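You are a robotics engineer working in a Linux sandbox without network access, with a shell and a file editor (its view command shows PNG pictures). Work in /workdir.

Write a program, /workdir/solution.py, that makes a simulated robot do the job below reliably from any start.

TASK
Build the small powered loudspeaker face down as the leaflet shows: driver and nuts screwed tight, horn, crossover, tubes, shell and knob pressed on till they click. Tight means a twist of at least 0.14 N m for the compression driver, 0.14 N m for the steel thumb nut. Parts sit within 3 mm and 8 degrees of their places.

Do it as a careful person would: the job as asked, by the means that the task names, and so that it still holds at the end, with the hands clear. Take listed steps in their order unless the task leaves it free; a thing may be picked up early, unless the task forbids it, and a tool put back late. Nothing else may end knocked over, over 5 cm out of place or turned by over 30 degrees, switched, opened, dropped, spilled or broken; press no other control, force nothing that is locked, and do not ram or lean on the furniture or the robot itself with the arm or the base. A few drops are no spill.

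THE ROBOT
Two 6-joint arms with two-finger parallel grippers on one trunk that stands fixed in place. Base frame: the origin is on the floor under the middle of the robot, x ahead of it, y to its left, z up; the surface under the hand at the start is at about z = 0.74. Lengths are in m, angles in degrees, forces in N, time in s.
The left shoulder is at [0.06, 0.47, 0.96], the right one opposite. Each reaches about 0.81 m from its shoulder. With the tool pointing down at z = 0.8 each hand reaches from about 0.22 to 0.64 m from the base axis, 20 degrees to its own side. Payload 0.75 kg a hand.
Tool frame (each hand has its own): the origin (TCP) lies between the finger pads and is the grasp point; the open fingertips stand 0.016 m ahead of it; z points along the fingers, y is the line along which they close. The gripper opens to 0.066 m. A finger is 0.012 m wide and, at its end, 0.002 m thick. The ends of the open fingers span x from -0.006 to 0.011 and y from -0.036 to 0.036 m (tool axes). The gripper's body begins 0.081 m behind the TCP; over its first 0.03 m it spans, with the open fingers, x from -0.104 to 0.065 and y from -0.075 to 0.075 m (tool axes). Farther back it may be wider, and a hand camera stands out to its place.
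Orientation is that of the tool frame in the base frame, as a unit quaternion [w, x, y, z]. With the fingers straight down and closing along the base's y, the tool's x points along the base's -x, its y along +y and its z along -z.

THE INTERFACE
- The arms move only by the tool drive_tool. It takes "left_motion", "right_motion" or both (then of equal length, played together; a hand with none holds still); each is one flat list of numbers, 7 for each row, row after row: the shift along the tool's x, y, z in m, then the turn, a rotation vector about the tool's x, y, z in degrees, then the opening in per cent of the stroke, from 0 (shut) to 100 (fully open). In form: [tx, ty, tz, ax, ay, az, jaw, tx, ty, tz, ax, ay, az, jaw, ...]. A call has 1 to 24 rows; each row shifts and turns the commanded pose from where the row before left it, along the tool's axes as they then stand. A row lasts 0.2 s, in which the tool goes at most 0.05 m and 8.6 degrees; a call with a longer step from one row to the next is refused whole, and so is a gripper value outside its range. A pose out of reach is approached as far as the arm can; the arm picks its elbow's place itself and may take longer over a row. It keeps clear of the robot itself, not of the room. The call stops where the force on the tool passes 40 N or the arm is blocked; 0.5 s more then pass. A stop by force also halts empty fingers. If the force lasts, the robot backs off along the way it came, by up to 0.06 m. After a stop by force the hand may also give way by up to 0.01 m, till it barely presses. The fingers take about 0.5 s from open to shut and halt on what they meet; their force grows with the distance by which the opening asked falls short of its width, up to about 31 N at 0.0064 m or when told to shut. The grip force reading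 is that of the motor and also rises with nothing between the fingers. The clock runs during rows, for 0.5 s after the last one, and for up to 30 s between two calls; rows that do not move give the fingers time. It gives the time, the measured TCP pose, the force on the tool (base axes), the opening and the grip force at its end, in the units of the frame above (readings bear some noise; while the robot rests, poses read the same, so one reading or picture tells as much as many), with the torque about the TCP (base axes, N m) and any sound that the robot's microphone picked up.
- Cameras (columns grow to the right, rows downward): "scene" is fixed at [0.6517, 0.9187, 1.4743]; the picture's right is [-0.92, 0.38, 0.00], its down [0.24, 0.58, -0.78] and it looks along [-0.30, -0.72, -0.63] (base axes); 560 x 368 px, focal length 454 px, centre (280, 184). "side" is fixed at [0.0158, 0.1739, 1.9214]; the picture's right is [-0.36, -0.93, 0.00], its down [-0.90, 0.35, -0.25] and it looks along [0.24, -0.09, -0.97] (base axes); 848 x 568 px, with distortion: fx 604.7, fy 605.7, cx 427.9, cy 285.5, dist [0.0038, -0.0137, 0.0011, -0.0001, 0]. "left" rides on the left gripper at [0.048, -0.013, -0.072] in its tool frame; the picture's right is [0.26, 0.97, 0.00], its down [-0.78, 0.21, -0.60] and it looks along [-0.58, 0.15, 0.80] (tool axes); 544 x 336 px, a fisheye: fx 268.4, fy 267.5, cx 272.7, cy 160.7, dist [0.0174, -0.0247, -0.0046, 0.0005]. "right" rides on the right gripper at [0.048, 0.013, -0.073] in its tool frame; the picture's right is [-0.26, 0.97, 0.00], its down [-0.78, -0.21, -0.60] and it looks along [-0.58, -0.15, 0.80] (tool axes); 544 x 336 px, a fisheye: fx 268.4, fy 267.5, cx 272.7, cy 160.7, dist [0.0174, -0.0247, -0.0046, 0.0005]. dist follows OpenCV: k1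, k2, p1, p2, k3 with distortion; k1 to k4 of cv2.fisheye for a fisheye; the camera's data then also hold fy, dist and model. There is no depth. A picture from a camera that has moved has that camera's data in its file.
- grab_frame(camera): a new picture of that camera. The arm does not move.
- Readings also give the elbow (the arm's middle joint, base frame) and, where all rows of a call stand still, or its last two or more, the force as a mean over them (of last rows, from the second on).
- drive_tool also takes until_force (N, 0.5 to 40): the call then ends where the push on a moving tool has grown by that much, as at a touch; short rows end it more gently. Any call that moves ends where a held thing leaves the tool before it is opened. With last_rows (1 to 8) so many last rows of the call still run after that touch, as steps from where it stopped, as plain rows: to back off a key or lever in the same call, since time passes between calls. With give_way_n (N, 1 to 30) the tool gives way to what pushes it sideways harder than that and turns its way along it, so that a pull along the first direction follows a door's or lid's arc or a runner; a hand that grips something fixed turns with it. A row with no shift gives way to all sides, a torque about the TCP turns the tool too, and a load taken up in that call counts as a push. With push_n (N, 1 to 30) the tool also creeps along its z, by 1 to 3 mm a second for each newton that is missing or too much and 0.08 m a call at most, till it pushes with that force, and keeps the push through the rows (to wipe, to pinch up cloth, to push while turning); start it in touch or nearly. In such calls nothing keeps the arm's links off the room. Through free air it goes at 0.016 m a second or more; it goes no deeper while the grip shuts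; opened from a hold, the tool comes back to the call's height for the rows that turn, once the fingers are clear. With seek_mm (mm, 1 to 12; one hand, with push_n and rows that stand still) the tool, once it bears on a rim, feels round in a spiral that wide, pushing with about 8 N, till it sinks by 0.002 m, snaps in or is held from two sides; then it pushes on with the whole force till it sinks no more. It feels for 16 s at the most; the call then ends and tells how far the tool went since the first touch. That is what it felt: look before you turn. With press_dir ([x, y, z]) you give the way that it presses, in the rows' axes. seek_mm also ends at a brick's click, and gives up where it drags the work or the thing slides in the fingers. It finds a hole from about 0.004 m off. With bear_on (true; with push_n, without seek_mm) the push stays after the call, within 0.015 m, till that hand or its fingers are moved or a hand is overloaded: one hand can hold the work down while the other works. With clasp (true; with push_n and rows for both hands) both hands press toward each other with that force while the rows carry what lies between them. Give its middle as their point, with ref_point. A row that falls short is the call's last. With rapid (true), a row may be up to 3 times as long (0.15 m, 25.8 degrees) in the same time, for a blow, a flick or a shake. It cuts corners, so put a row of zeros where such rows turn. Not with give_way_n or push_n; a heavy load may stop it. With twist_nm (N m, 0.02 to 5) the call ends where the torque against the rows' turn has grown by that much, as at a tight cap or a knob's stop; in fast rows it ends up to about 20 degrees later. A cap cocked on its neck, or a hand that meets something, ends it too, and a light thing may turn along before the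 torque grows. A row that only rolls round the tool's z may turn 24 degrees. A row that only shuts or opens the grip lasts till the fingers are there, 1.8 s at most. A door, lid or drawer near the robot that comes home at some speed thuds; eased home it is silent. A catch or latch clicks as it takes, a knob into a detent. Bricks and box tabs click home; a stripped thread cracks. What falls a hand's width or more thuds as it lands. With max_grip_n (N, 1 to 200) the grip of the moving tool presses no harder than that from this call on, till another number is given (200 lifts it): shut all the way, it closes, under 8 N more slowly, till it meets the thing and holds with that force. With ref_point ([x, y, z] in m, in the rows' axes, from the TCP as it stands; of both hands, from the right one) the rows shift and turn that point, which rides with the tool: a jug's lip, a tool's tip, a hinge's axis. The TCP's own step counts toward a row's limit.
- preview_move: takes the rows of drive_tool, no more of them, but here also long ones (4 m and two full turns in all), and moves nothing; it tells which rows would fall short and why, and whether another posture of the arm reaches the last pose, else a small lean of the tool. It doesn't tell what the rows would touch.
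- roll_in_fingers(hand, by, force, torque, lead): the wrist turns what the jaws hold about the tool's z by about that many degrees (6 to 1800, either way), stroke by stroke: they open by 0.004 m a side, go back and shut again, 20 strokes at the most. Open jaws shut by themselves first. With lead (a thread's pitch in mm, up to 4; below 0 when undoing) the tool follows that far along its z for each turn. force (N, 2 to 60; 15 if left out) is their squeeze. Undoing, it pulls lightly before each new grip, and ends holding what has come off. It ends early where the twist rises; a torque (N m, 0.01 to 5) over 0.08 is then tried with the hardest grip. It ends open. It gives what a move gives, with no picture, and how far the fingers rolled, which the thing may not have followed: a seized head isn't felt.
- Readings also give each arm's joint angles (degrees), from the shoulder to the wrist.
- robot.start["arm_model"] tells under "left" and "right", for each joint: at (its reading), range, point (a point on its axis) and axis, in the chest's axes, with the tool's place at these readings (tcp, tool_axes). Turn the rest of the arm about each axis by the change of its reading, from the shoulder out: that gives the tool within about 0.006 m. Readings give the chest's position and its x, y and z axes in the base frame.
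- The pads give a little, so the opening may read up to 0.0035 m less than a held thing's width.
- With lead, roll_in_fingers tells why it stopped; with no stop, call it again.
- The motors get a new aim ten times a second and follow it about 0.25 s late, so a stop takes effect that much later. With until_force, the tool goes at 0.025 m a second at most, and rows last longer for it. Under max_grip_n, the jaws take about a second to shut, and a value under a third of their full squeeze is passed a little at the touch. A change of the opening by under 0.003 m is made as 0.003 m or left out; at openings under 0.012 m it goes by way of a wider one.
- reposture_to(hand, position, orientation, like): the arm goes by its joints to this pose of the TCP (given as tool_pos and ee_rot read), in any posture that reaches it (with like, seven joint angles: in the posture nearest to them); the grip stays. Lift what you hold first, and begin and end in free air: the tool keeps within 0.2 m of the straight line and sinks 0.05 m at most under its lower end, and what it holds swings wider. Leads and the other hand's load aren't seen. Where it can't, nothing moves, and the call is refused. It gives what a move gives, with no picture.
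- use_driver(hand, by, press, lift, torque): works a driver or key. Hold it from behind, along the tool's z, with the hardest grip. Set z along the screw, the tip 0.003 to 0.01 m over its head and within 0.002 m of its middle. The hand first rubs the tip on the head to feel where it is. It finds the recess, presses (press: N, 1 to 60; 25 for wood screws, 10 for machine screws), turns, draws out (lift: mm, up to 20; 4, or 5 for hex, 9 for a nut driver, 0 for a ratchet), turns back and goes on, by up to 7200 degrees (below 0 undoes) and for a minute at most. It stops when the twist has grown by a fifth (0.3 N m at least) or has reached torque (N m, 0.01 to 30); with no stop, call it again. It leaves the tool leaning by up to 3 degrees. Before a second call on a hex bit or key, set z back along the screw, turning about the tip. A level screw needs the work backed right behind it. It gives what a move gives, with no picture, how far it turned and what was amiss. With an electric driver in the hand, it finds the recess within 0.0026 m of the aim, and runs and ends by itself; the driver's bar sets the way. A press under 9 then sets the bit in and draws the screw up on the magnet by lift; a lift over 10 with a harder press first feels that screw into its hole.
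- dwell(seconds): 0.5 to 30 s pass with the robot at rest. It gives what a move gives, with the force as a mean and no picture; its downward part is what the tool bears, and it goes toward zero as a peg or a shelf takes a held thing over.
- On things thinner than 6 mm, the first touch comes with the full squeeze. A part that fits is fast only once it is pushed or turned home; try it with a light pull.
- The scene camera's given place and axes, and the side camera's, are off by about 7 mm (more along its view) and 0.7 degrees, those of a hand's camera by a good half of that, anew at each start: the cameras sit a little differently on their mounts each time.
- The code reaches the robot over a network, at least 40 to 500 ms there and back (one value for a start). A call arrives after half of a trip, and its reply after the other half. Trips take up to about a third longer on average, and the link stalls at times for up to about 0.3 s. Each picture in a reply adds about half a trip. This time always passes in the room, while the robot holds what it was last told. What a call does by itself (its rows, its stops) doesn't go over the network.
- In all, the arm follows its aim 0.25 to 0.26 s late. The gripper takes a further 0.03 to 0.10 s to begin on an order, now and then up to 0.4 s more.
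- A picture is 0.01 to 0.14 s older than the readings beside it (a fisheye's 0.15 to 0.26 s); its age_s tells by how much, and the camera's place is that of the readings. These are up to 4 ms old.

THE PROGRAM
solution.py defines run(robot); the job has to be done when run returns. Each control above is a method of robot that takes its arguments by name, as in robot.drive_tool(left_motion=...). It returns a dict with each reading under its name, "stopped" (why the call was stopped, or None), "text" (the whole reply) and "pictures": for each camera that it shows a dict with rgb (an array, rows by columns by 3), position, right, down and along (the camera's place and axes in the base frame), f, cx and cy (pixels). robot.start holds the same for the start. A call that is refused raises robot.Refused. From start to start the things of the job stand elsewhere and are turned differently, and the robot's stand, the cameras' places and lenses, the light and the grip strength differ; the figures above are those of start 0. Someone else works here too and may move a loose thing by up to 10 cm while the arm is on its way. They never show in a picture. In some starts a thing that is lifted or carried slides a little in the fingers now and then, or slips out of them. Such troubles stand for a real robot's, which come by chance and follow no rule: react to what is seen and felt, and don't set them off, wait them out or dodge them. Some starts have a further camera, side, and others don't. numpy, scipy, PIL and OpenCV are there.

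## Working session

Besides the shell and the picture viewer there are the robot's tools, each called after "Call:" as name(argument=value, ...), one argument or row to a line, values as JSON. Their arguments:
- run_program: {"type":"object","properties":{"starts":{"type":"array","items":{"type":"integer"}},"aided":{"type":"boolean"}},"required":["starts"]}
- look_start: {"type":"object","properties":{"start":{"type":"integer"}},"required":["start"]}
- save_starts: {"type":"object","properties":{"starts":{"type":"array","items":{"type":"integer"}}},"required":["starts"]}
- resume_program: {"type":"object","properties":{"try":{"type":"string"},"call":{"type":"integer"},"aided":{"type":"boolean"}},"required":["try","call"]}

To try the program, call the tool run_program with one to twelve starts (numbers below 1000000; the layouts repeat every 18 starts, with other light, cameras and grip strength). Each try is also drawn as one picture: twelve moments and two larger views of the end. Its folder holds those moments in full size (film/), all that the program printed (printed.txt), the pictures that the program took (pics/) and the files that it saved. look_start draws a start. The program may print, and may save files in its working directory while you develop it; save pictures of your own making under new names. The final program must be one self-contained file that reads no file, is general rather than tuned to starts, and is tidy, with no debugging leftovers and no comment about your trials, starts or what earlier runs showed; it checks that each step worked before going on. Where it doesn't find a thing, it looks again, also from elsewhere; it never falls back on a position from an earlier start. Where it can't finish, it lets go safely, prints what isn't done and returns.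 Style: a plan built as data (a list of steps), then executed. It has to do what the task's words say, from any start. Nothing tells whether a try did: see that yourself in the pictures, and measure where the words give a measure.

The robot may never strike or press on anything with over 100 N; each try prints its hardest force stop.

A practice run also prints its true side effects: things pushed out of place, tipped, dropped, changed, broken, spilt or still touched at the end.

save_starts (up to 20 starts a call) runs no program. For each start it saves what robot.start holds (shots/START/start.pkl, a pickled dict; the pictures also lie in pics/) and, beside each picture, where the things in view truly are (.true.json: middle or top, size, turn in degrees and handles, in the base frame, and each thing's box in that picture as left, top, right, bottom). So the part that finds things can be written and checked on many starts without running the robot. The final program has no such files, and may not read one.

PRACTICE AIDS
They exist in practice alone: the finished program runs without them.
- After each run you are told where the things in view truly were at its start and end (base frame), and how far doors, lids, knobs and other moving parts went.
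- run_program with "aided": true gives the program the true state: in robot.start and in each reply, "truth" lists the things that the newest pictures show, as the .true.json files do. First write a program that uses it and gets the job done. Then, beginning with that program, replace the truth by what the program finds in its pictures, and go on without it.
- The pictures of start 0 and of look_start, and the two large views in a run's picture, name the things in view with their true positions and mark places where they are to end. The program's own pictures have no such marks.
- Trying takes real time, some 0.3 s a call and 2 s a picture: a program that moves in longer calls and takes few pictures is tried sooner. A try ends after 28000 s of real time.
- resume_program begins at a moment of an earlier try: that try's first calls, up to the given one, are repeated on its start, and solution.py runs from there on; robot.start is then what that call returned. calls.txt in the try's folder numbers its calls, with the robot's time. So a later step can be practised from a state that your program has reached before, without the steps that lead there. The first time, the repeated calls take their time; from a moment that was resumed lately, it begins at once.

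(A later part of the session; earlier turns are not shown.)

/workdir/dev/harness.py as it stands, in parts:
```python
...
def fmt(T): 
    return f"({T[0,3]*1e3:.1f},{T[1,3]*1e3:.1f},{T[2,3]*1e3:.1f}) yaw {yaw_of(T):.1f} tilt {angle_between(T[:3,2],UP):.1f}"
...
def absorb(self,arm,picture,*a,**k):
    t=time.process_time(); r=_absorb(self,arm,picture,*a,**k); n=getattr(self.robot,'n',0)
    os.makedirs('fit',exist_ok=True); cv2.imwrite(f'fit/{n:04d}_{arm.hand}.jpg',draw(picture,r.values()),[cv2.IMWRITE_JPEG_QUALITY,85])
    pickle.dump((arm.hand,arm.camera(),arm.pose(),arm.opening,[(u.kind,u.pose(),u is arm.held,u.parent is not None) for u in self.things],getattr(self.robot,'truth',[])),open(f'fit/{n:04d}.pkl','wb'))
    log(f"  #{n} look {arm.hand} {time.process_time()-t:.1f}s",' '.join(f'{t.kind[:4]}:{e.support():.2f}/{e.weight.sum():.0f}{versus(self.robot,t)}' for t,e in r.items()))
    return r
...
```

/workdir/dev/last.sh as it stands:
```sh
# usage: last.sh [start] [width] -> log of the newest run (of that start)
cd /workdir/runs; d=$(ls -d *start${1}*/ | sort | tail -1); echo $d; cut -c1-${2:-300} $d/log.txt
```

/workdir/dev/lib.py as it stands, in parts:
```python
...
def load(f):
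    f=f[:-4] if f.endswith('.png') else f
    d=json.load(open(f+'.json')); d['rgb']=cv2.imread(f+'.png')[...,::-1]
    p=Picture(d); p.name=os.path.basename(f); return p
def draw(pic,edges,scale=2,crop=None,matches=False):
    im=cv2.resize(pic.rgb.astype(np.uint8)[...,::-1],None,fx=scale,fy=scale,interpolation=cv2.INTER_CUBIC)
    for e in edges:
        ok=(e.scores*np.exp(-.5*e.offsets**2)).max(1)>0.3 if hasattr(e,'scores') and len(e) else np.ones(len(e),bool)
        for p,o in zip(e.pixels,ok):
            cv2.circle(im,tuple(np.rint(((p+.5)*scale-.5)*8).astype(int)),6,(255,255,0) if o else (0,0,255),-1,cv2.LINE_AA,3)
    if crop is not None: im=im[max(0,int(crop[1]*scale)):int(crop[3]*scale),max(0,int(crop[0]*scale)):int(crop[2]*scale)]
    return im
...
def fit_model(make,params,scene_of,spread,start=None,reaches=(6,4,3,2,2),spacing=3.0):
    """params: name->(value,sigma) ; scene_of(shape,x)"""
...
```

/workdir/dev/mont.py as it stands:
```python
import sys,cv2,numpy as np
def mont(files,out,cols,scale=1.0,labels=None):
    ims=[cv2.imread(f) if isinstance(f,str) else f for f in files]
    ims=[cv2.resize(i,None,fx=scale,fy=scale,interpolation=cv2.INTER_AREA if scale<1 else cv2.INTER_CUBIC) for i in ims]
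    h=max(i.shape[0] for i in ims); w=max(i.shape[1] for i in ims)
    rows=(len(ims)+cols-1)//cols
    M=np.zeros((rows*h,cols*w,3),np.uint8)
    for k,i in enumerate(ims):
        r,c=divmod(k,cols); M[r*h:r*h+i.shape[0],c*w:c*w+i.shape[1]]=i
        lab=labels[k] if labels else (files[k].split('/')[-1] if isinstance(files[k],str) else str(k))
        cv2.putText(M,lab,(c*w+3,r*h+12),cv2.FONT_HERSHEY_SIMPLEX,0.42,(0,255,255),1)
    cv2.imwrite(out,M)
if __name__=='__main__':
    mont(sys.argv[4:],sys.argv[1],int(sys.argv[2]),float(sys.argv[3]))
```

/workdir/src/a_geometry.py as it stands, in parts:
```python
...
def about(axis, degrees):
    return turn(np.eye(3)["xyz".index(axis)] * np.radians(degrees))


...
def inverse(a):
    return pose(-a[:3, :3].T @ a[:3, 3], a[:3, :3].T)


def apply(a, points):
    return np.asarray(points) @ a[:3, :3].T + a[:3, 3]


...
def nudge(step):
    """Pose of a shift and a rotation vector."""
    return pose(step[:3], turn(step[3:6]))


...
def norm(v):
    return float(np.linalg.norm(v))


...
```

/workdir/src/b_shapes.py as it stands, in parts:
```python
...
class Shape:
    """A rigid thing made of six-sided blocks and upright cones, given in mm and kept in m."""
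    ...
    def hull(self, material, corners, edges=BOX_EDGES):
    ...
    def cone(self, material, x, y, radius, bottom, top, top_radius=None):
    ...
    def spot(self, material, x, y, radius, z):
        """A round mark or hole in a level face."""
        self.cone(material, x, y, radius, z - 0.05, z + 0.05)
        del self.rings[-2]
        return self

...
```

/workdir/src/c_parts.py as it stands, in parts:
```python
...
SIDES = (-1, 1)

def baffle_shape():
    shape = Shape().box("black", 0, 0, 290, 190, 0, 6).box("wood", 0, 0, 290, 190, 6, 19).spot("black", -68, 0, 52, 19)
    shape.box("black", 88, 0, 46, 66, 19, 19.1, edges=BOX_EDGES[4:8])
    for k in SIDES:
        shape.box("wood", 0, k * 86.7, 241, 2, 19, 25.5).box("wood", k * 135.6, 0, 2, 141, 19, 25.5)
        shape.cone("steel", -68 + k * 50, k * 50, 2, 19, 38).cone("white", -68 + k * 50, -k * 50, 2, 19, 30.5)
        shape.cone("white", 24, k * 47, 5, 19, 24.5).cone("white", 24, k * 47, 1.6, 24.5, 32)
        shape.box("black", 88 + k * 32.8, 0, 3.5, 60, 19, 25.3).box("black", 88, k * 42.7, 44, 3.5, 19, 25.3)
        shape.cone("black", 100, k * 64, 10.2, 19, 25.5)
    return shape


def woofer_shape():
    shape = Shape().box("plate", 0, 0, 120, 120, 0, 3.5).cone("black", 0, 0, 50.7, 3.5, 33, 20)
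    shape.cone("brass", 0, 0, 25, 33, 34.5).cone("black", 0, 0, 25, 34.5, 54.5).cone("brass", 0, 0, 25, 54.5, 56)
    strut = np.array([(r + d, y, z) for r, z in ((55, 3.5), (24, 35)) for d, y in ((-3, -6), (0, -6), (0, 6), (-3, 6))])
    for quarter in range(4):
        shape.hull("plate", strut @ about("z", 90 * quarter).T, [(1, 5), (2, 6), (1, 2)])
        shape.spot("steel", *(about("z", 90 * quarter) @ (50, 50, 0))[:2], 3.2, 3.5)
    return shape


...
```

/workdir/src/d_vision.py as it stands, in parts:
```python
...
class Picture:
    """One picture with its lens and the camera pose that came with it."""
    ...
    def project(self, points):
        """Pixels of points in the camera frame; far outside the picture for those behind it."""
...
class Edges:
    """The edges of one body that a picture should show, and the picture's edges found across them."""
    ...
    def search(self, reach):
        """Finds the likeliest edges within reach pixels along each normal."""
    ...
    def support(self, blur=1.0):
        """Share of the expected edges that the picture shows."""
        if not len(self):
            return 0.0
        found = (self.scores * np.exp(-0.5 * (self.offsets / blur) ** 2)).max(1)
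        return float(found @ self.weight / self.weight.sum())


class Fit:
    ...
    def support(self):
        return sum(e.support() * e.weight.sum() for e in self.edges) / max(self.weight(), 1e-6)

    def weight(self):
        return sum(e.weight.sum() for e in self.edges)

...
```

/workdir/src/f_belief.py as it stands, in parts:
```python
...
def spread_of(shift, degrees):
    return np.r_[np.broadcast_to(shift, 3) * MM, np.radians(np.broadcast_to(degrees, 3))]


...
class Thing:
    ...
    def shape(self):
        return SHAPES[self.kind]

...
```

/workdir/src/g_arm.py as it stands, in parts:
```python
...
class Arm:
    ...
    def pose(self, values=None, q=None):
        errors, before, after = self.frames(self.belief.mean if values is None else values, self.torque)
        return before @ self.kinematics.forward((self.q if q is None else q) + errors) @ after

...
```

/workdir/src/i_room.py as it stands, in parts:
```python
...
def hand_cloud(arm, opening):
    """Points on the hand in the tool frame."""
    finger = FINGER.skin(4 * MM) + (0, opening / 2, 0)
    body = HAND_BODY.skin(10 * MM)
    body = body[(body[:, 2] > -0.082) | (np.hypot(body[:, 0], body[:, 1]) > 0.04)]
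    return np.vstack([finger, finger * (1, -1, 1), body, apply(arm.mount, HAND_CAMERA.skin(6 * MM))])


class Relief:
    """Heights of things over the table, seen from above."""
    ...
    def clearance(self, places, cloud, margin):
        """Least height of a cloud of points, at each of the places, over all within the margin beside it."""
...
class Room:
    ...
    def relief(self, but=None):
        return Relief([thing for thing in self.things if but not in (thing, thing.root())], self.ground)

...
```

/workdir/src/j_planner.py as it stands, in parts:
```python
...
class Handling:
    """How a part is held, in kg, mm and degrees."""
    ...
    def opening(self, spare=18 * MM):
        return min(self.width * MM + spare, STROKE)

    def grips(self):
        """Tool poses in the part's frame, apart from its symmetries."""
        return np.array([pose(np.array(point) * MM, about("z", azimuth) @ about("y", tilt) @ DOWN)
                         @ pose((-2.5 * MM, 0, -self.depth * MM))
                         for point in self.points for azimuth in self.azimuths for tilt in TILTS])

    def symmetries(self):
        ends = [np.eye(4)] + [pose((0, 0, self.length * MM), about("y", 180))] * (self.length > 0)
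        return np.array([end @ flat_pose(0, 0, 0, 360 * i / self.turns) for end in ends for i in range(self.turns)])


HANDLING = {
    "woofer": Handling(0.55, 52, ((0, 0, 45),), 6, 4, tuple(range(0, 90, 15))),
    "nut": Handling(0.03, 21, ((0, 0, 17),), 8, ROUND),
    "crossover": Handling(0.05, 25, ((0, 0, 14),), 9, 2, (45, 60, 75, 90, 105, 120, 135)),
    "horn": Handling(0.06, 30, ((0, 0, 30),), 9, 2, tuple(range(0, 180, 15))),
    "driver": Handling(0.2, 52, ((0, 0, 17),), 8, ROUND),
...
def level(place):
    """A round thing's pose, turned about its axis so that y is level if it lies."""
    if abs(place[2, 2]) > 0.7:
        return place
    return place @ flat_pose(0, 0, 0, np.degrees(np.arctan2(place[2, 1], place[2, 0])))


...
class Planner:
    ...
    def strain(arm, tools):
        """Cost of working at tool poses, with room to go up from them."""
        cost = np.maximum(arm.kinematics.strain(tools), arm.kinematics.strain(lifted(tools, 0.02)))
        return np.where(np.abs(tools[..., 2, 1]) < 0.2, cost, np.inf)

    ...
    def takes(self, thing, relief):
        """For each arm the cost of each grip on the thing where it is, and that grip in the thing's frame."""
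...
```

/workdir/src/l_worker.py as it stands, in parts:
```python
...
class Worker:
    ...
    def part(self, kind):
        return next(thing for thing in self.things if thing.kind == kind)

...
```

```bash
cd /workdir; bash dev/last.sh 1 620 | grep -E "^  #(2[1-6]|3[6-9]|4[0-9]|6[5-9]) " | grep drive; ls runs/013_start1/fit/*.jpg | sed -n 14,22p; python3 dev/mont.py view/a.png 2 0.8 runs/013_start1/fit/0045_right.jpg runs/013_start1/fit/0047_right.jpg runs/013_start1/fit/0020_left.jpg runs/013_start1/fit/0066_left.jpg
```

```text
  #21 t=51.1 drive_tool {'left_motion': 5} pos=[0.353, 0.0398, 0.779] F=[0.1, 0.6, 0.4] M=[0.01, 0.0, 0.02] w=0.023 g=0.0  
  #22 t=52.3 drive_tool {'left_motion': 2} pos=[0.3523, 0.0414, 0.7785] F=[2.9, -3.8, -1.4] M=[-0.07, -0.02, 0.03] w=0.023 g=0.1  
  #23 t=53.4 drive_tool {'left_motion': 1, 'max_grip_n': 200} pos=[0.3518, 0.0416, 0.7787] F=[3.5, -3.5, -1.0] M=[0.07, 0.08, 0.05] w=0.0048 g=32.8  
  #24 t=55.4 drive_tool {'left_motion': 6} pos=[0.3247, 0.0267, 0.7788] F=[0.8, 0.2, -0.5] M=[-0.15, 0.04, -0.16] w=0.0048 g=32.7  
  #25 t=56.4 drive_tool {'left_motion': 1, 'max_grip_n': 200} pos=[0.3244, 0.0259, 0.7791] F=[1.4, -2.1, -1.1] M=[0.01, -0.01, 0.01] w=0.0168 g=0.0  
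  #26 t=58.2 drive_tool {'left_motion': 5} pos=[0.3242, 0.0256, 0.8239] F=[0.0, 0.2, -2.1] M=[-0.04, -0.03, 0.01] w=0.0168 g=0.1  
  #36 t=76.5 drive_tool {'right_motion': 5} pos=[0.5117, -0.1997, 0.7941] F=[0.7, -0.7, 1.2] M=[-0.01, 0.01, 0.01] w=0.066 g=0.0  
  #37 t=78.2 drive_tool {'right_motion': 1, 'max_grip_n': 200} pos=[0.5115, -0.1997, 0.7936] F=[-1.5, -0.7, 3.1] M=[0.01, -0.24, -0.17] w=0.0536 g=33.0  
  #38 t=79.7 drive_tool {'right_motion': 4} pos=[0.5115, -0.2017, 0.8183] F=[0.5, 0.4, -6.5] M=[0.03, -0.04, 0.0] w=0.0536 g=33.0  
  #40 t=84.5 drive_tool {'right_motion': 16} pos=[0.3988, 0.0981, 0.8631] F=[-2.5, -5.5, -5.8] M=[0.03, -0.01, 0.02] w=0.0536 g=33.4  
  #42 t=86.6 drive_tool {'right_motion': 3} pos=[0.4034, 0.0934, 0.8443] F=[0.7, 0.6, -3.5] M=[-0.03, 0.0, -0.01] w=0.0536 g=33.2  
  #44 t=88.5 drive_tool {'right_motion': 3} pos=[0.403, 0.0971, 0.8382] F=[-2.4, -4.0, -4.5] M=[0.01, 0.07, 0.01] w=0.0536 g=33.2  
  #46 t=106.9 drive_tool {'right_motion': 3, 'push_n': 6, 'press_dir': [0.54, -0.03, 0.84], 'seek_mm': 4} pos=[0.4075, 0.0993, 0.8273] F=[3.8, 1.4, 1.4] M=[0.44, 0.16, 0.15] w=0.0536 g=33.1  the right tool went since the first touch: [0.003, -0.0004, -0.0065]
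  #48 t=109.7 drive_tool {'right_motion': 1, 'max_grip_n': 200} pos=[0.4068, 0.0984, 0.8266] F=[-0.9, -1.1, -0.1] M=[0.01, -0.01, -0.02] w=0.0644 g=0.0  
  #49 t=111.4 drive_tool {'right_motion': 5} pos=[0.381, 0.0813, 0.8648] F=[1.7, 4.2, -0.5] M=[0.02, -0.02, 0.0] w=0.0644 g=0.1  
  #65 t=143.9 drive_tool {'left_motion': 4} pos=[0.3477, 0.1316, 0.809] F=[0.7, -1.3, 4.0] M=[0.06, 0.1, 0.05] w=0.0186 g=33.1  
  #67 t=159.5 drive_tool {'left_motion': 3, 'push_n': 6, 'press_dir': [0.0, -0.06, 1.0], 'seek_mm': 4} pos=[0.3384, 0.1287, 0.8087] F=[1.6, -3.6, 7.9] M=[0.0, -0.03, 0.04] w=0.0186 g=32.8  the left tool went since the first touch: [-0.0092, -0.0025, -0.0002]
  #69 t=161.8 drive_tool {'left_motion': 1, 'max_grip_n': 200} pos=[0.3363, 0.1317, 0.8067] F=[0.2, -0.9, 0.5] M=[0.0, -0.03, -0.07] w=0.0327 g=0.2  
runs/013_start1/fit/0035_right.jpg
runs/013_start1/fit/0039_right.jpg
runs/013_start1/fit/0041_right.jpg
runs/013_start1/fit/0043_right.jpg
runs/013_start1/fit/0045_right.jpg
runs/013_start1/fit/0047_right.jpg
runs/013_start1/fit/0050_right.jpg
runs/013_start1/fit/0054_left.jpg
runs/013_start1/fit/0056_left.jpg
```

View /workdir/view/a.png

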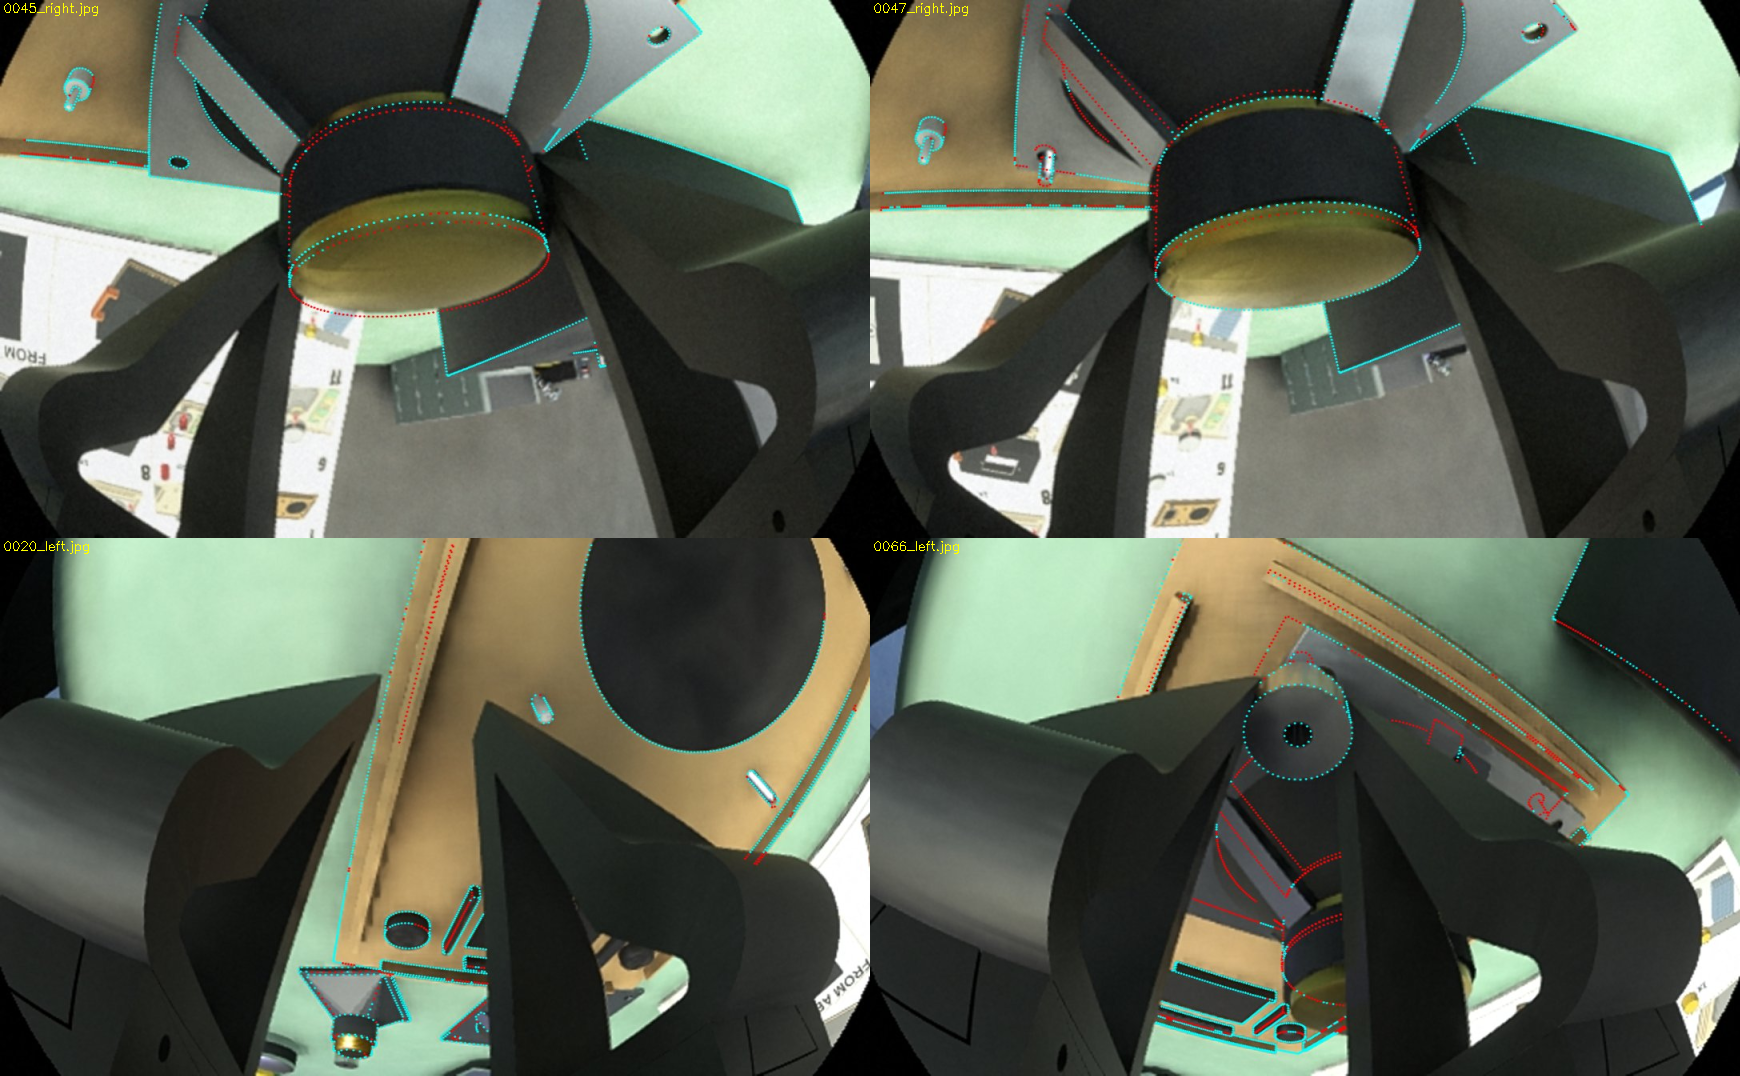

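```bash
cd /workdir; ls runs/013_start1/pics | sed -n 1,14p | tr '\n' ' '; cat > dev/zoom.py <<'E'
"""zoom.py out  run:n:x0,y0,x1,y1 ...   (crop of raw picture, gamma-lifted)"""
import sys,glob,cv2,numpy as np
ims=[]
for a in sys.argv[2:]:
    r,n,b=a.split(':'); x0,y0,x1,y1=map(int,b.split(','))
    f=[f for f in glob.glob(f'/workdir/runs/{r}/pics/{int(n):03d}_*.png')][0]
    im=cv2.imread(f)[y0:y1,x0:x1]; s=440/max(im.shape[:2]); im=cv2.resize(im,None,fx=s,fy=s,interpolation=cv2.INTER_CUBIC)
    c=np.zeros((440,440,3),np.uint8); c[:im.shape[0],:im.shape[1]]=(255*(im/255)**.7)[:440,:440]; ims.append(c)
while len(ims)%3 and len(ims)>3: ims.append(0*c)
cv2.imwrite(sys.argv[1],np.vstack([np.hstack(ims[i:i+3]) for i in range(0,len(ims),3)]))
E
cat dev/models.py | head -40
```

```text
000_left.json 000_left.png 000_right.json 000_right.png 000_scene.json 000_scene.png 000_side.json 000_side.png 004_left.json 004_left.png 007_left.json 007_left.png 011_left.json 011_left.png from lib import *
def baffle(L,W,cl,top,lx,ly,lw,lh,sx,sy,wx,wr,pitch,sr,st,pr,pt,cx,cy,cr,ch,gr,gt,hx,ha,hb,ra,rb,rw,rh,rla,rlb,tx,ty,tr,th):
    s=Shape().box('black',0,0,L,W,0,cl).box('wood',0,0,L,W,cl,top).spot('black',wx,0,wr,top)
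    s.box('black',hx,0,ha,hb,top,top+.1,edges=BOX_EDGES[4:8])
    for k in(-1,1):
        s.box('wood',0,k*ly,lx,lw,top,top+lh).box('wood',k*sx,0,lw,sy,top,top+lh)
        s.cone('steel',wx+k*pitch,k*pitch,sr,top,st).cone('white',wx+k*pitch,-k*pitch,pr,top,top+pt)
        s.cone('white',cx,k*cy,cr,top,top+ch).cone('white',cx,k*cy,gr,top+ch,top+gt)
        s.box('black',hx+k*ra,0,rw,rla,top,top+rh).box('black',hx,k*rb,rlb,rw,top,top+rh)
        s.cone('black',tx,k*ty,tr,top,top+th)
    return s
def woofer(t,pitch,hr,r0,r1,z1,mr,m0,m1,br,sw,sa,sb,sz):
    s=Shape().box('plate',0,0,120,120,0,t).cone('black',0,0,r0,t,z1,r1).cone('brass',0,0,br,z1,m0).cone('black',0,0,mr,m0,m1).cone('brass',0,0,br,m1,56)
    for i,j in itertools.product((-1,1),(-1,1)): s.spot('steel',i*pitch,j*pitch,hr,t)
    for a in range(4):
        c=[(sa-3,-sw,t),(sa,-sw,t),(sa,sw,t),(sa-3,sw,t),(sb-3,-sw,sz),(sb,-sw,sz),(sb,sw,sz),(sb-3,sw,sz)]
        s.hull('plate',np.array(c)@about('z',90*a).T,[(1,5),(2,6),(1,2)])
    return s
def amp(u,t,pitch,hr,bx,bw,bl,bt,kx,ky,kr,kt,nr,nt,ix,iy,ir):
    s=Shape().box('plate',0,0,176,120,u,t).box('blue',bx,0,bw,bl,t,bt).cone('steel',kx,ky,kr,t,kt).cone('steel',kx,ky,nr,t,t+nt).spot('black',ix,iy,ir,t)
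    for k in(-1,1): s.spot('steel',k*pitch,0,hr,t)
    return s
def horn(t,a,b,r,z1,nr,z2,br,z3,cr,hr):
    return Shape().box('grey',0,0,60,80,0,t).box('grey',0,0,a,b,t,z1,(r,r)).cone('black',0,0,nr,z1,z2).cone('brass',0,0,br,z2,z3).cone('brass',0,0,br,z3,45,cr).spot('black',0,0,hr,45)
def driver(r,a,b,r2): return Shape().cone('steel',0,0,r,0,a).cone('black',0,0,26,a,b).cone('steel',0,0,r2,b,28)
def crossover(t,r,z,cr,cy,ca,cb,ch,pitch,hr):
    s=Shape().box('green',0,0,30,110,0,t).cone('copper',0,0,r,t,z).cone('green',0,0,cr,z,20)
    for k in(-1,1): s.box('yellow',0,k*cy,ca,cb,t,ch).spot('steel',0,k*pitch,hr,t)
    return s
def nut(r,z,R,hr): return Shape().cone('steel',0,0,r,0,z).cone('steel',0,0,R,z,22).spot('bore',0,0,hr,22)
def knob(r,h): return Shape().cone('yellow',0,0,r,0,h)
def tube(r,l,b): return Shape().cone('red',0,0,r,0,l).spot('black',0,0,b,0).spot('black',0,0,b,l)
def shell(L,W,h,t,w,wx,wl,ww,pitch,sr,hz,ht,hl,hx,hw,py,pw):
    s=Shape(); a,b=wx-wl/2,wx+wl/2
    s.box('shell',(-L/2+a)/2,0,a+L/2,W,h-t,h).box('shell',(L/2+b)/2,0,L/2-b,W,h-t,h)
    for k in(-1,1):
        s.box('shell',wx,k*(W+ww)/4,wl,(W-ww)/2,h-t,h).box('shell',0,k*(W-w)/2,L,w,0,h-t).box('shell',k*(L-w)/2,0,w,W-2*w,0,h-t)
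        s.cone('steel',wx+k*pitch,0,sr,h,110).box('orange',(L/2+hx-hw)/2,k*py,hx-hw-L/2,pw,hz-ht/2,hz+ht/2)
    return s.box('orange',hx-hw/2,0,hw,hl,hz-ht/2,hz+ht/2)
MAKE={'speaker baffle':baffle,'woofer':woofer,'amplifier plate':amp,'tweeter horn':horn,'compression driver':driver,'crossover board':crossover,'steel thumb nut':nut,'yellow volume knob':knob,'red port tube':tube,'rear shell':shell}
```

```bash
cd /workdir; python3 - <<'E'
s=open('dev/harness.py').read()
s=s.replace("getattr(self.robot,'truth',[])),open(f'fit/{n:04d}.pkl','wb'))","getattr(self.robot,'truth',[]),picture.data),open(f'fit/{n:04d}.pkl','wb'))")
s+='''
_init=Picture.__init__
def init(self,data): _init(self,data); self.data=data
Picture.__init__=init
class Frame: pass
def frames(run,only=None):
    fs=[f for f in sorted(glob.glob(f'/workdir/runs/{run}/fit/*.pkl')) if '0000' not in f]; ps=[f for f in sorted(glob.glob(f'/workdir/runs/{run}/pics/*.png')) if '/000_' not in f]
    for i,f in enumerate(fs):
        n=int(f[-8:-4])
        if only is not None and n not in only: continue
        d=pickle.load(open(f,'rb')); F=Frame(); F.n=n; F.run=run; F.hand,F.camera,F.tool,F.opening,F.things,F.truth=d[:6]
        F.picture=Picture(d[6]) if len(d)>6 else load(ps[i]); v=inverse(F.camera); ap=pose((0,F.opening/2,0))
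        F.fingers=[(FINGER,v@F.tool@ap),(FINGER,v@F.tool@MIRROR@ap)]; F.bodies=[(k,v@T) for k,T,*_ in F.things]
        yield F
'''
open('dev/harness.py','w').write(s)
E
cat > dev/zoom.py <<'E'
"""zoom.py run:n:kind:x,y,z:halfwidth_mm[:e] ...  crop round a point of a part; e = draw model"""
from harness import *
ims=[]
for a in sys.argv[1:]:
    r,n,k,p,h,*e=a.split(':'); F=next(frames(r,[int(n)])); P=np.array(list(map(float,p.split(','))))*MM
    T=min([T for kk,T in F.bodies if kk==k],key=lambda T:norm(apply(T,P))); c=apply(T,P); px=F.picture.project(c); w=float(h)*MM*268/norm(c); s=220/w
    M=np.array([[s,0,220-s*px[0]],[0,s,220-s*px[1]]]); im=cv2.warpAffine(F.picture.rgb[...,::-1],M,(440,440),flags=cv2.INTER_CUBIC).clip(0,255); im=(255*(im/255)**.7).astype(np.uint8)
    if e:
        for q in Edges(F.picture,SHAPES[k],T,F.fingers,2.).pixels: cv2.circle(im,tuple(np.rint((M@[*q,1])*8).astype(int)),7,(255,255,0),-1,cv2.LINE_AA,3)
    ims.append(im)
while len(ims)%3 and len(ims)>3: ims.append(0*im)
cv2.imwrite('/workdir/view/a.png',np.vstack([np.hstack(ims[i:i+3]) for i in range(0,len(ims),3)]))
E
cd dev; R=013_start1; python3 zoom.py $R:20:baffle:120,-80,22:30:e $R:66:baffle:-130,-70,22:30:e $R:20:baffle:-118,-50,28:20:e $R:45:baffle:24,47,25:15:e $R:47:baffle:-18,50,30:15 $R:35:woofer:0,0,35:45:e
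```

```text
(no output)
```

View /workdir/view/a.png

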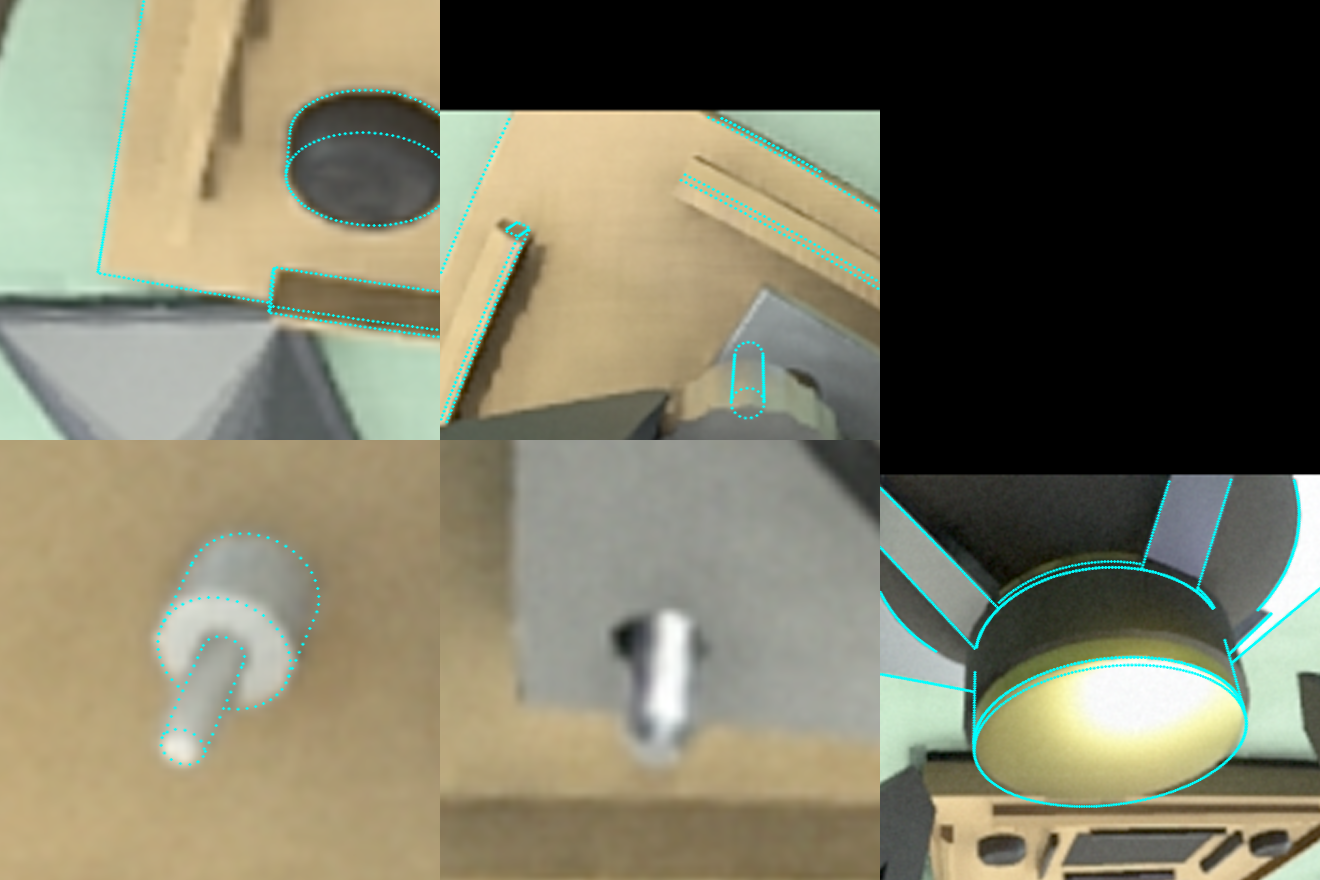

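```bash
cd /workdir/dev; cat > refit.py <<'E'
from harness import *
def refit(kind,make,params,sel,least=60,most=14,show=6,out='/workdir/view/a.png'):
    fr=[]
    for run,only in sel:
        for F in frames(run,only):
            c=[i for i,(k,T) in enumerate(F.bodies) if k==kind]
            F.i=min(c,key=lambda i:norm(F.bodies[i][1][:3,3])); F.T=F.bodies[F.i][1]
            F.others=[(SHAPES[k],T) for i,(k,T) in enumerate(F.bodies) if i!=F.i and norm(T[:3,3])<.45]+F.fingers
            e=Edges(F.picture,SHAPES[kind],F.T,F.others,4.).search(3); F.w=e.weight.sum()
            if F.w>least and e.support()>.4: fr.append(F)
    fr=sorted(fr,key=lambda F:-F.w); fr=fr[:3*most][::max(1,min(3,len(fr)//most))][:most]; print([(F.run[:3],F.n) for F in fr])
    def scene(sh,x): return [(F.picture,[(sh,F.T@nudge(x[6*i:6*i+6]))],F.others,'table') for i,F in enumerate(fr)]
    v,x,ed=fit_model(make,params,scene,np.tile(spread_of(.7,.7),len(fr)),reaches=(6,5,4,3,2,2))
    print('support',np.round([e.support() for e in ed],2)); print('mean shift',(x.reshape(-1,6).mean(0)*[1e3,1e3,1e3,57,57,57]).round(2))
    ims=[]
    for F,e in list(zip(fr,ed))[::max(1,len(fr)//show)][:show]:
        lo,hi=e.pixels.min(0)-8,e.pixels.max(0)+8; s=min(560/(hi-lo)[0],400/(hi-lo)[1]); im=draw(F.picture,[e],s,(*lo,*hi)); c=np.zeros((400,560,3),np.uint8); im=im[:400,:560]; c[:im.shape[0],:im.shape[1]]=im; ims.append(c)
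    while len(ims)%3: ims.append(0*ims[0])
    cv2.imwrite(out,np.vstack([np.hstack(ims[i:i+3]) for i in range(0,len(ims),3)])); return v
E
cat > r1.py <<'E'
from refit import *
def baffle(cl,top,lx,ly,lw,lt,lh,sx,sy,wx,wr,sr,st,pr,pt,cx,cy,cr,ch,gr,gt,hx,ha,hb,ra,rb,rw,rt,rh,rla,rlb,tx,ty,tr,th):
    s=Shape().box('black',0,0,290,190,0,cl).box('wood',0,0,290,190,cl,top).spot('black',wx,0,wr,top)
    s.box('black',hx,0,ha,hb,top,top+.1,edges=BOX_EDGES[4:8])
    def rail(m,x,q,foot,w,t,l,h):
        c=np.array([(foot+d*f,j*l/2,z) for d,z in((w,top),(t,h)) for f,j in((0,-1),(1,-1),(1,1),(0,1))]); s.hull(m,c@about('z',90*q).T+(x,0,0))
    for q in range(4):
        rail('wood',0,q,(sx,ly)[q%2],lw,lt,(sy,lx)[q%2],lh); rail('black',hx,q,(ra,rb)[q%2],-rw,-rt,(rla,rlb)[q%2],rh)
    for k in(-1,1):
        s.cone('steel',wx+k*50,k*50,sr,top,st).cone('white',wx+k*50,-k*50,pr,top,pt)
        s.cone('white',cx,k*cy,cr,top,ch).cone('white',cx,k*cy,gr,ch,gt).cone('black',tx,k*ty,tr,top,th)
    return s
P=dict(cl=(6,1),top=(19.5,1),lx=(241,2),ly=(85,1),lw=(5,1),lt=(3,1),lh=(26,1),sx=(134.5,1),sy=(141,2),wx=(-68,.5),wr=(52,1),sr=(2,.3),st=(37,1),pr=(2,.3),pt=(30.5,1),cx=(24,.5),cy=(47,.5),cr=(5,.5),ch=(24.5,1),gr=(1.8,.3),gt=(32,1),hx=(88,.5),ha=(46,1),hb=(66,1),ra=(34.6,1),rb=(44.5,1),rw=(4,1),rt=(3,1),rh=(25.3,1),rla=(60,1),rlb=(44,1),tx=(100,.5),ty=(64,.5),tr=(10.2,.5),th=(25.5,1))
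refit('baffle',baffle,P,[('013_start1',range(3,48)),('013_start2',None)],200,14,3,'/workdir/view/b.png')
def woofer(t,pitch,hr,r0,r1,z1,mr,m0,m1,br,bl,h,sw,sa,sb,sz):
    s=Shape().box('plate',0,0,120,120,0,t).cone('black',0,0,r0,t,z1,r1).cone('brass',0,0,bl,z1,m0).cone('black',0,0,mr,m0,m1).cone('brass',0,0,br,m1,h)
    for i,j in itertools.product((-1,1),(-1,1)): s.spot('steel',i*pitch,j*pitch,hr,t)
    for a in range(4):
        c=[(sa-3,-sw,t),(sa,-sw,t),(sa,sw,t),(sa-3,sw,t),(sb-3,-sw,sz),(sb,-sw,sz),(sb,sw,sz),(sb-3,sw,sz)]
        s.hull('plate',np.array(c)@about('z',90*a).T,[(1,5),(2,6),(1,2)])
    return s
P=dict(t=(3.5,1),pitch=(50,.5),hr=(3,.5),r0=(50.7,1),r1=(20,2),z1=(31,2),mr=(27,1),m0=(36,1),m1=(52,1),br=(25,1),bl=(25,1),h=(56,.3),sw=(6,.5),sa=(55,1),sb=(24,1),sz=(35,1))
refit('woofer',woofer,P,[('013_start1',range(3,46)),('013_start2',None)],120,12,3,'/workdir/view/c.png')
cv2.imwrite('/workdir/view/a.png',np.vstack([cv2.imread(f'/workdir/view/{c}.png') for c in 'bc']))
E
python3 r1.py
```

```text
[('013', 15), ('013', 8), ('013', 33), ('013', 29), ('013', 14), ('013', 10), ('013', 7), ('013', 11), ('013', 35), ('013', 3), ('013', 20), ('013', 27), ('013', 18), ('013', 39)]
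cl=5.51(0.11) top=18.87(0.10) lx=241.47(0.60) ly=84.62(0.08) lw=4.63(0.10) lt=0.00(0.08) lh=26.89(0.11) sx=134.68(0.10) sy=140.19(0.40) wx=-68.19(0.09) wr=51.89(0.04) sr=1.19(0.07) st=36.78(0.26) pr=1.87(0.07) pt=30.82(0.30) cx=24.05(0.14) cy=47.00(0.11) cr=4.94(0.11) ch=24.22(0.22) gr=1.57(0.13) gt=32.61(0.28) hx=88.30(0.08) ha=45.69(0.18) hb=65.88(0.18) ra=34.53(0.08) rb=44.32(0.07) rw=3.59(0.12) rt=2.03(0.10) rh=25.74(0.13) rla=59.86(0.23) rlb=43.79(0.32) tx=100.25(0.10) ty=64.09(0.07) tr=10.14(0.06) th=25.49(0.15)
support [0.78 0.77 0.72 0.85 0.79 0.74 0.86 0.71 0.75 0.74 0.79 0.75 0.82 0.76]
mean shift [-0.04  0.19  0.04  0.01 -0.06 -0.  ]
[('013', 39), ('013', 41), ('013', 35), ('013', 43), ('013', 45), ('013', 33), ('013', 29), ('013', 11), ('013', 15), ('013', 13), ('013', 3), ('013', 10)]
t=3.76(0.14) pitch=50.11(0.06) hr=3.24(0.05) r0=50.93(0.04) r1=20.00(2.00) z1=31.44(0.30) mr=26.95(0.03) m0=35.24(0.15) m1=51.23(0.15) br=24.95(0.03) bl=25.30(0.23) h=55.29(0.14) sw=6.14(0.03) sa=55.25(0.09) sb=24.16(0.71) sz=35.16(0.72)
support [0.85 0.84 0.86 0.85 0.85 0.86 0.81 0.8  0.84 0.83 0.85 0.86]
mean shift [-0.04  0.02 -0.32 -0.11  0.09 -0.04]
```

View /workdir/view/a.png

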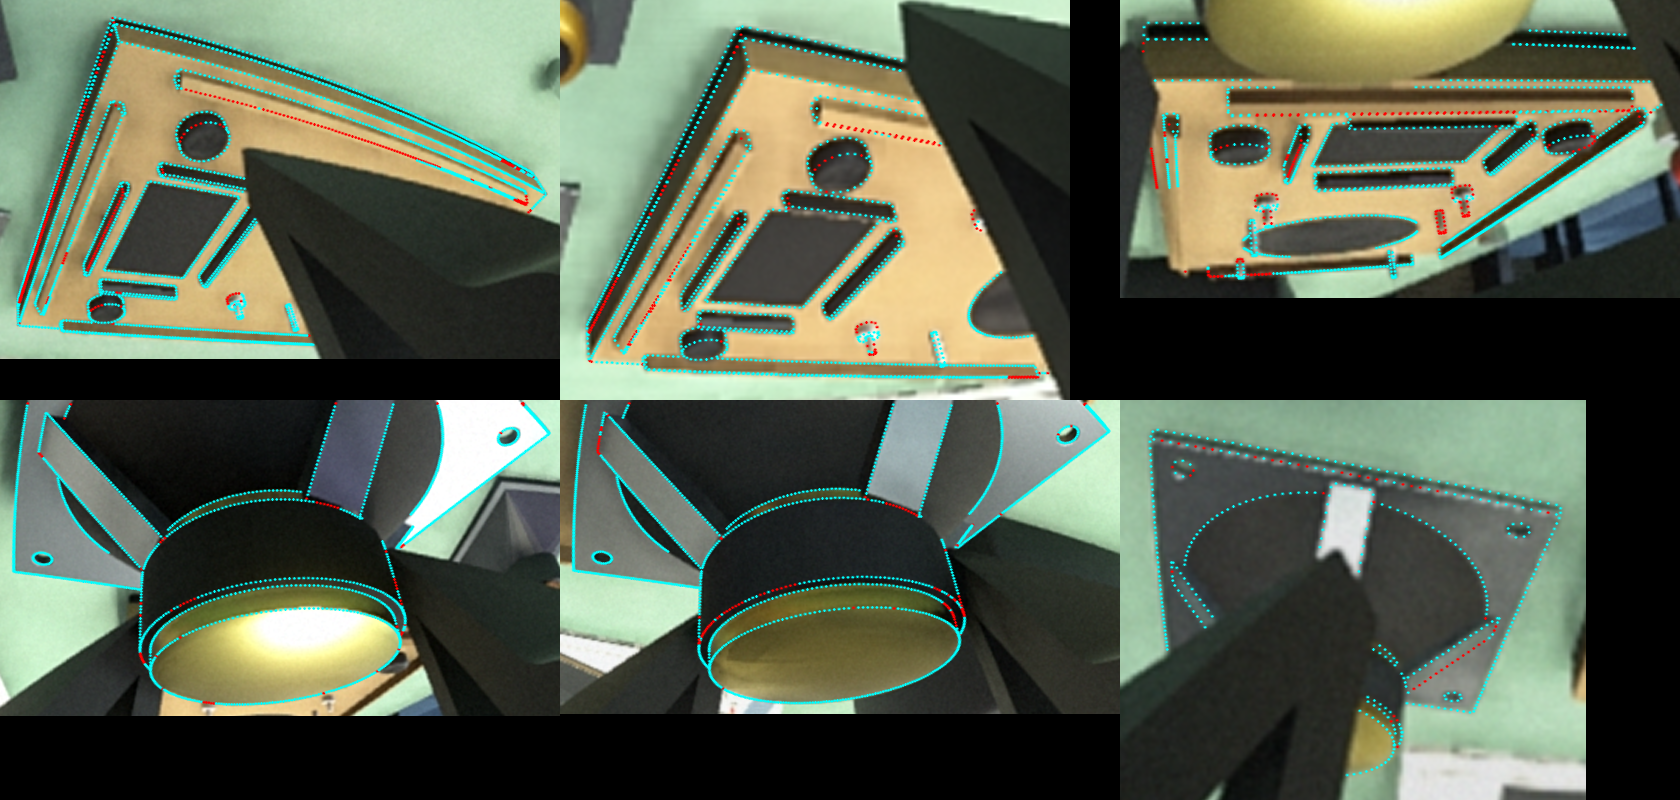

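```bash
cd /workdir; python3 - <<'E'
def sub(f,a,b,n=1):
    s=open(f).read(); assert a in s,(f,a); open(f,'w').write(s.replace(a,b,n))
f='src/c_parts.py'; s=open(f).read(); a=s.index('def baffle_shape'); b=s.index('    strut =')
s=s[:a]+'''def rail(back, foot, crest, length, top):
    """A ridge on the baffle along y; its upright face is at x = back."""
    return np.array([(back + i * width, j * length / 2, z) for width, z in ((foot, 19.4), (crest, top))
                     for i, j in ((0, -1), (1, -1), (1, 1), (0, 1))])


def baffle_shape():
    shape = Shape().box("black", 0, 0, 290, 190, 0, 6).box("wood", 0, 0, 290, 190, 6, 19.4)
    shape.spot("black", -68, 0, 52, 19.4).box("black", 88, 0, 45.8, 65.8, 19.4, 19.5, edges=BOX_EDGES[4:8])
    for quarter in range(4):
        rim, seat = ((rail(134.6, 4.7, 0.8, 140, 27.3), rail(34.4, -3.6, -2, 60, 26.2)),
                     (rail(84.6, 4.7, 0.8, 240, 27.3), rail(44.4, -3.6, -2, 44, 26.2)))[quarter % 2]
        spin = about("z", 90 * quarter).T
        shape.hull("wood", rim @ spin).hull("black", seat @ spin + (88, 0, 0))
    for k in SIDES:
        shape.cone("steel", -68 + k * 50, k * 50, 1.9, 19.4, 37.4).cone("white", -68 + k * 50, -k * 50, 1.9, 19.4, 31.3)
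        shape.cone("white", 24, k * 47, 5, 19.4, 24.8).cone("white", 24, k * 47, 1.7, 24.8, 33)
        shape.cone("black", 100, k * 64, 10.2, 19.4, 26)
    return shape


def woofer_shape():
    shape = Shape().box("plate", 0, 0, 120, 120, 0, 4.2).cone("black", 0, 0, 50.9, 4.2, 32, 20)
    shape.cone("brass", 0, 0, 25, 32, 35.8).cone("black", 0, 0, 27, 35.8, 51.8).cone("brass", 0, 0, 25, 51.8, 55.8)
'''+s[b:]
s=s.replace("((55, 3.5), (24, 35))","((55.2, 4.2), (24.2, 35.6))").replace("3.2, 3.5)","3.2, 4.2)")
open(f,'w').write(s)
sub('src/j_planner.py','Handling(0.55, 52,','Handling(0.55, 54,')
E
cd dev; cat > p2.py <<'E'
from harness import *
w=pickle.load(open('/workdir/runs/013_start2/cp14.pkl','rb')); P=w.planner
for t in w.things:
    rl=w.room.relief(t); tk=P.takes(t,rl)
    print(t.kind,fmt(t.pose()),[(a.hand,np.isfinite(c).sum(),c.min().round(1)) for a,(c,g) in tk.items()])
t=w.part('tube'); h=HANDLING['tube']; a=w.arms[0]; tools=(level(t.pose())@h.symmetries())[:,None]@h.grips(); c=P.strain(a,tools); ok=np.isfinite(c)
print(np.argwhere(ok).tolist(),c[ok]); cl=hand_cloud(a,h.opening())
print(w.room.relief(t).clearance(tools[ok],cl,.004),Relief([t]).clearance(tools[ok],cl,.002))
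E
python3 p2.py
```

```text
baffle (500.3,68.9,740.1) yaw -90.8 tilt 0.1 [('left', np.int64(21), np.float64(0.0)), ('right', np.int64(1), np.float64(1.6))]
woofer (550.1,-160.4,740.0) yaw -87.0 tilt 0.0 [('left', np.int64(0), np.float64(inf)), ('right', np.int64(71), np.float64(0.1))]
amplifier (635.7,-361.2,740.0) yaw -168.0 tilt 0.0 [('left', np.int64(0), np.float64(inf)), ('right', np.int64(0), np.float64(inf))]
horn (387.2,-139.1,740.0) yaw -86.0 tilt 0.0 [('left', np.int64(11), np.float64(2.7)), ('right', np.int64(125), np.float64(0.0))]
driver (371.2,-296.6,739.9) yaw -139.0 tilt 0.0 [('left', np.int64(0), np.float64(inf)), ('right', np.int64(12), np.float64(0.0))]
crossover (400.6,-422.5,740.0) yaw -99.2 tilt 0.0 [('left', np.int64(0), np.float64(inf)), ('right', np.int64(45), np.float64(0.0))]
tube (238.5,230.9,753.0) yaw 16.8 tilt 90.0 [('left', np.int64(0), np.float64(inf)), ('right', np.int64(0), np.float64(inf))]
tube (332.4,72.9,753.0) yaw -73.3 tilt 90.0 [('left', np.int64(0), np.float64(inf)), ('right', np.int64(0), np.float64(inf))]
shell (532.8,451.1,740.0) yaw -179.7 tilt 0.1 [('left', np.int64(24), np.float64(0.0)), ('right', np.int64(0), np.float64(inf))]
nut (295.6,-6.5,740.0) yaw -39.0 tilt 0.0 [('left', np.int64(12), np.float64(0.0)), ('right', np.int64(11), np.float64(0.0))]
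nut (329.6,240.8,740.0) yaw -101.0 tilt 0.0 [('left', np.int64(12), np.float64(0.0)), ('right', np.int64(0), np.float64(inf))]
nut (454.1,302.9,740.0) yaw -29.0 tilt 0.0 [('left', np.int64(11), np.float64(0.0)), ('right', np.int64(0), np.float64(inf))]
nut (328.4,342.1,740.0) yaw 172.0 tilt 0.0 [('left', np.int64(12), np.float64(0.0)), ('right', np.int64(0), np.float64(inf))]
knob (368.8,70.9,740.0) yaw -51.0 tilt 0.0 [('left', np.int64(10), np.float64(0.0)), ('right', np.int64(6), np.float64(2.3))]
[[12, 0], [12, 1], [12, 2]] [1.994 2.899 4.38 ]
[-0.018 -0.037 -0.056] [ 0.005 -0.011 -0.03 ]
```

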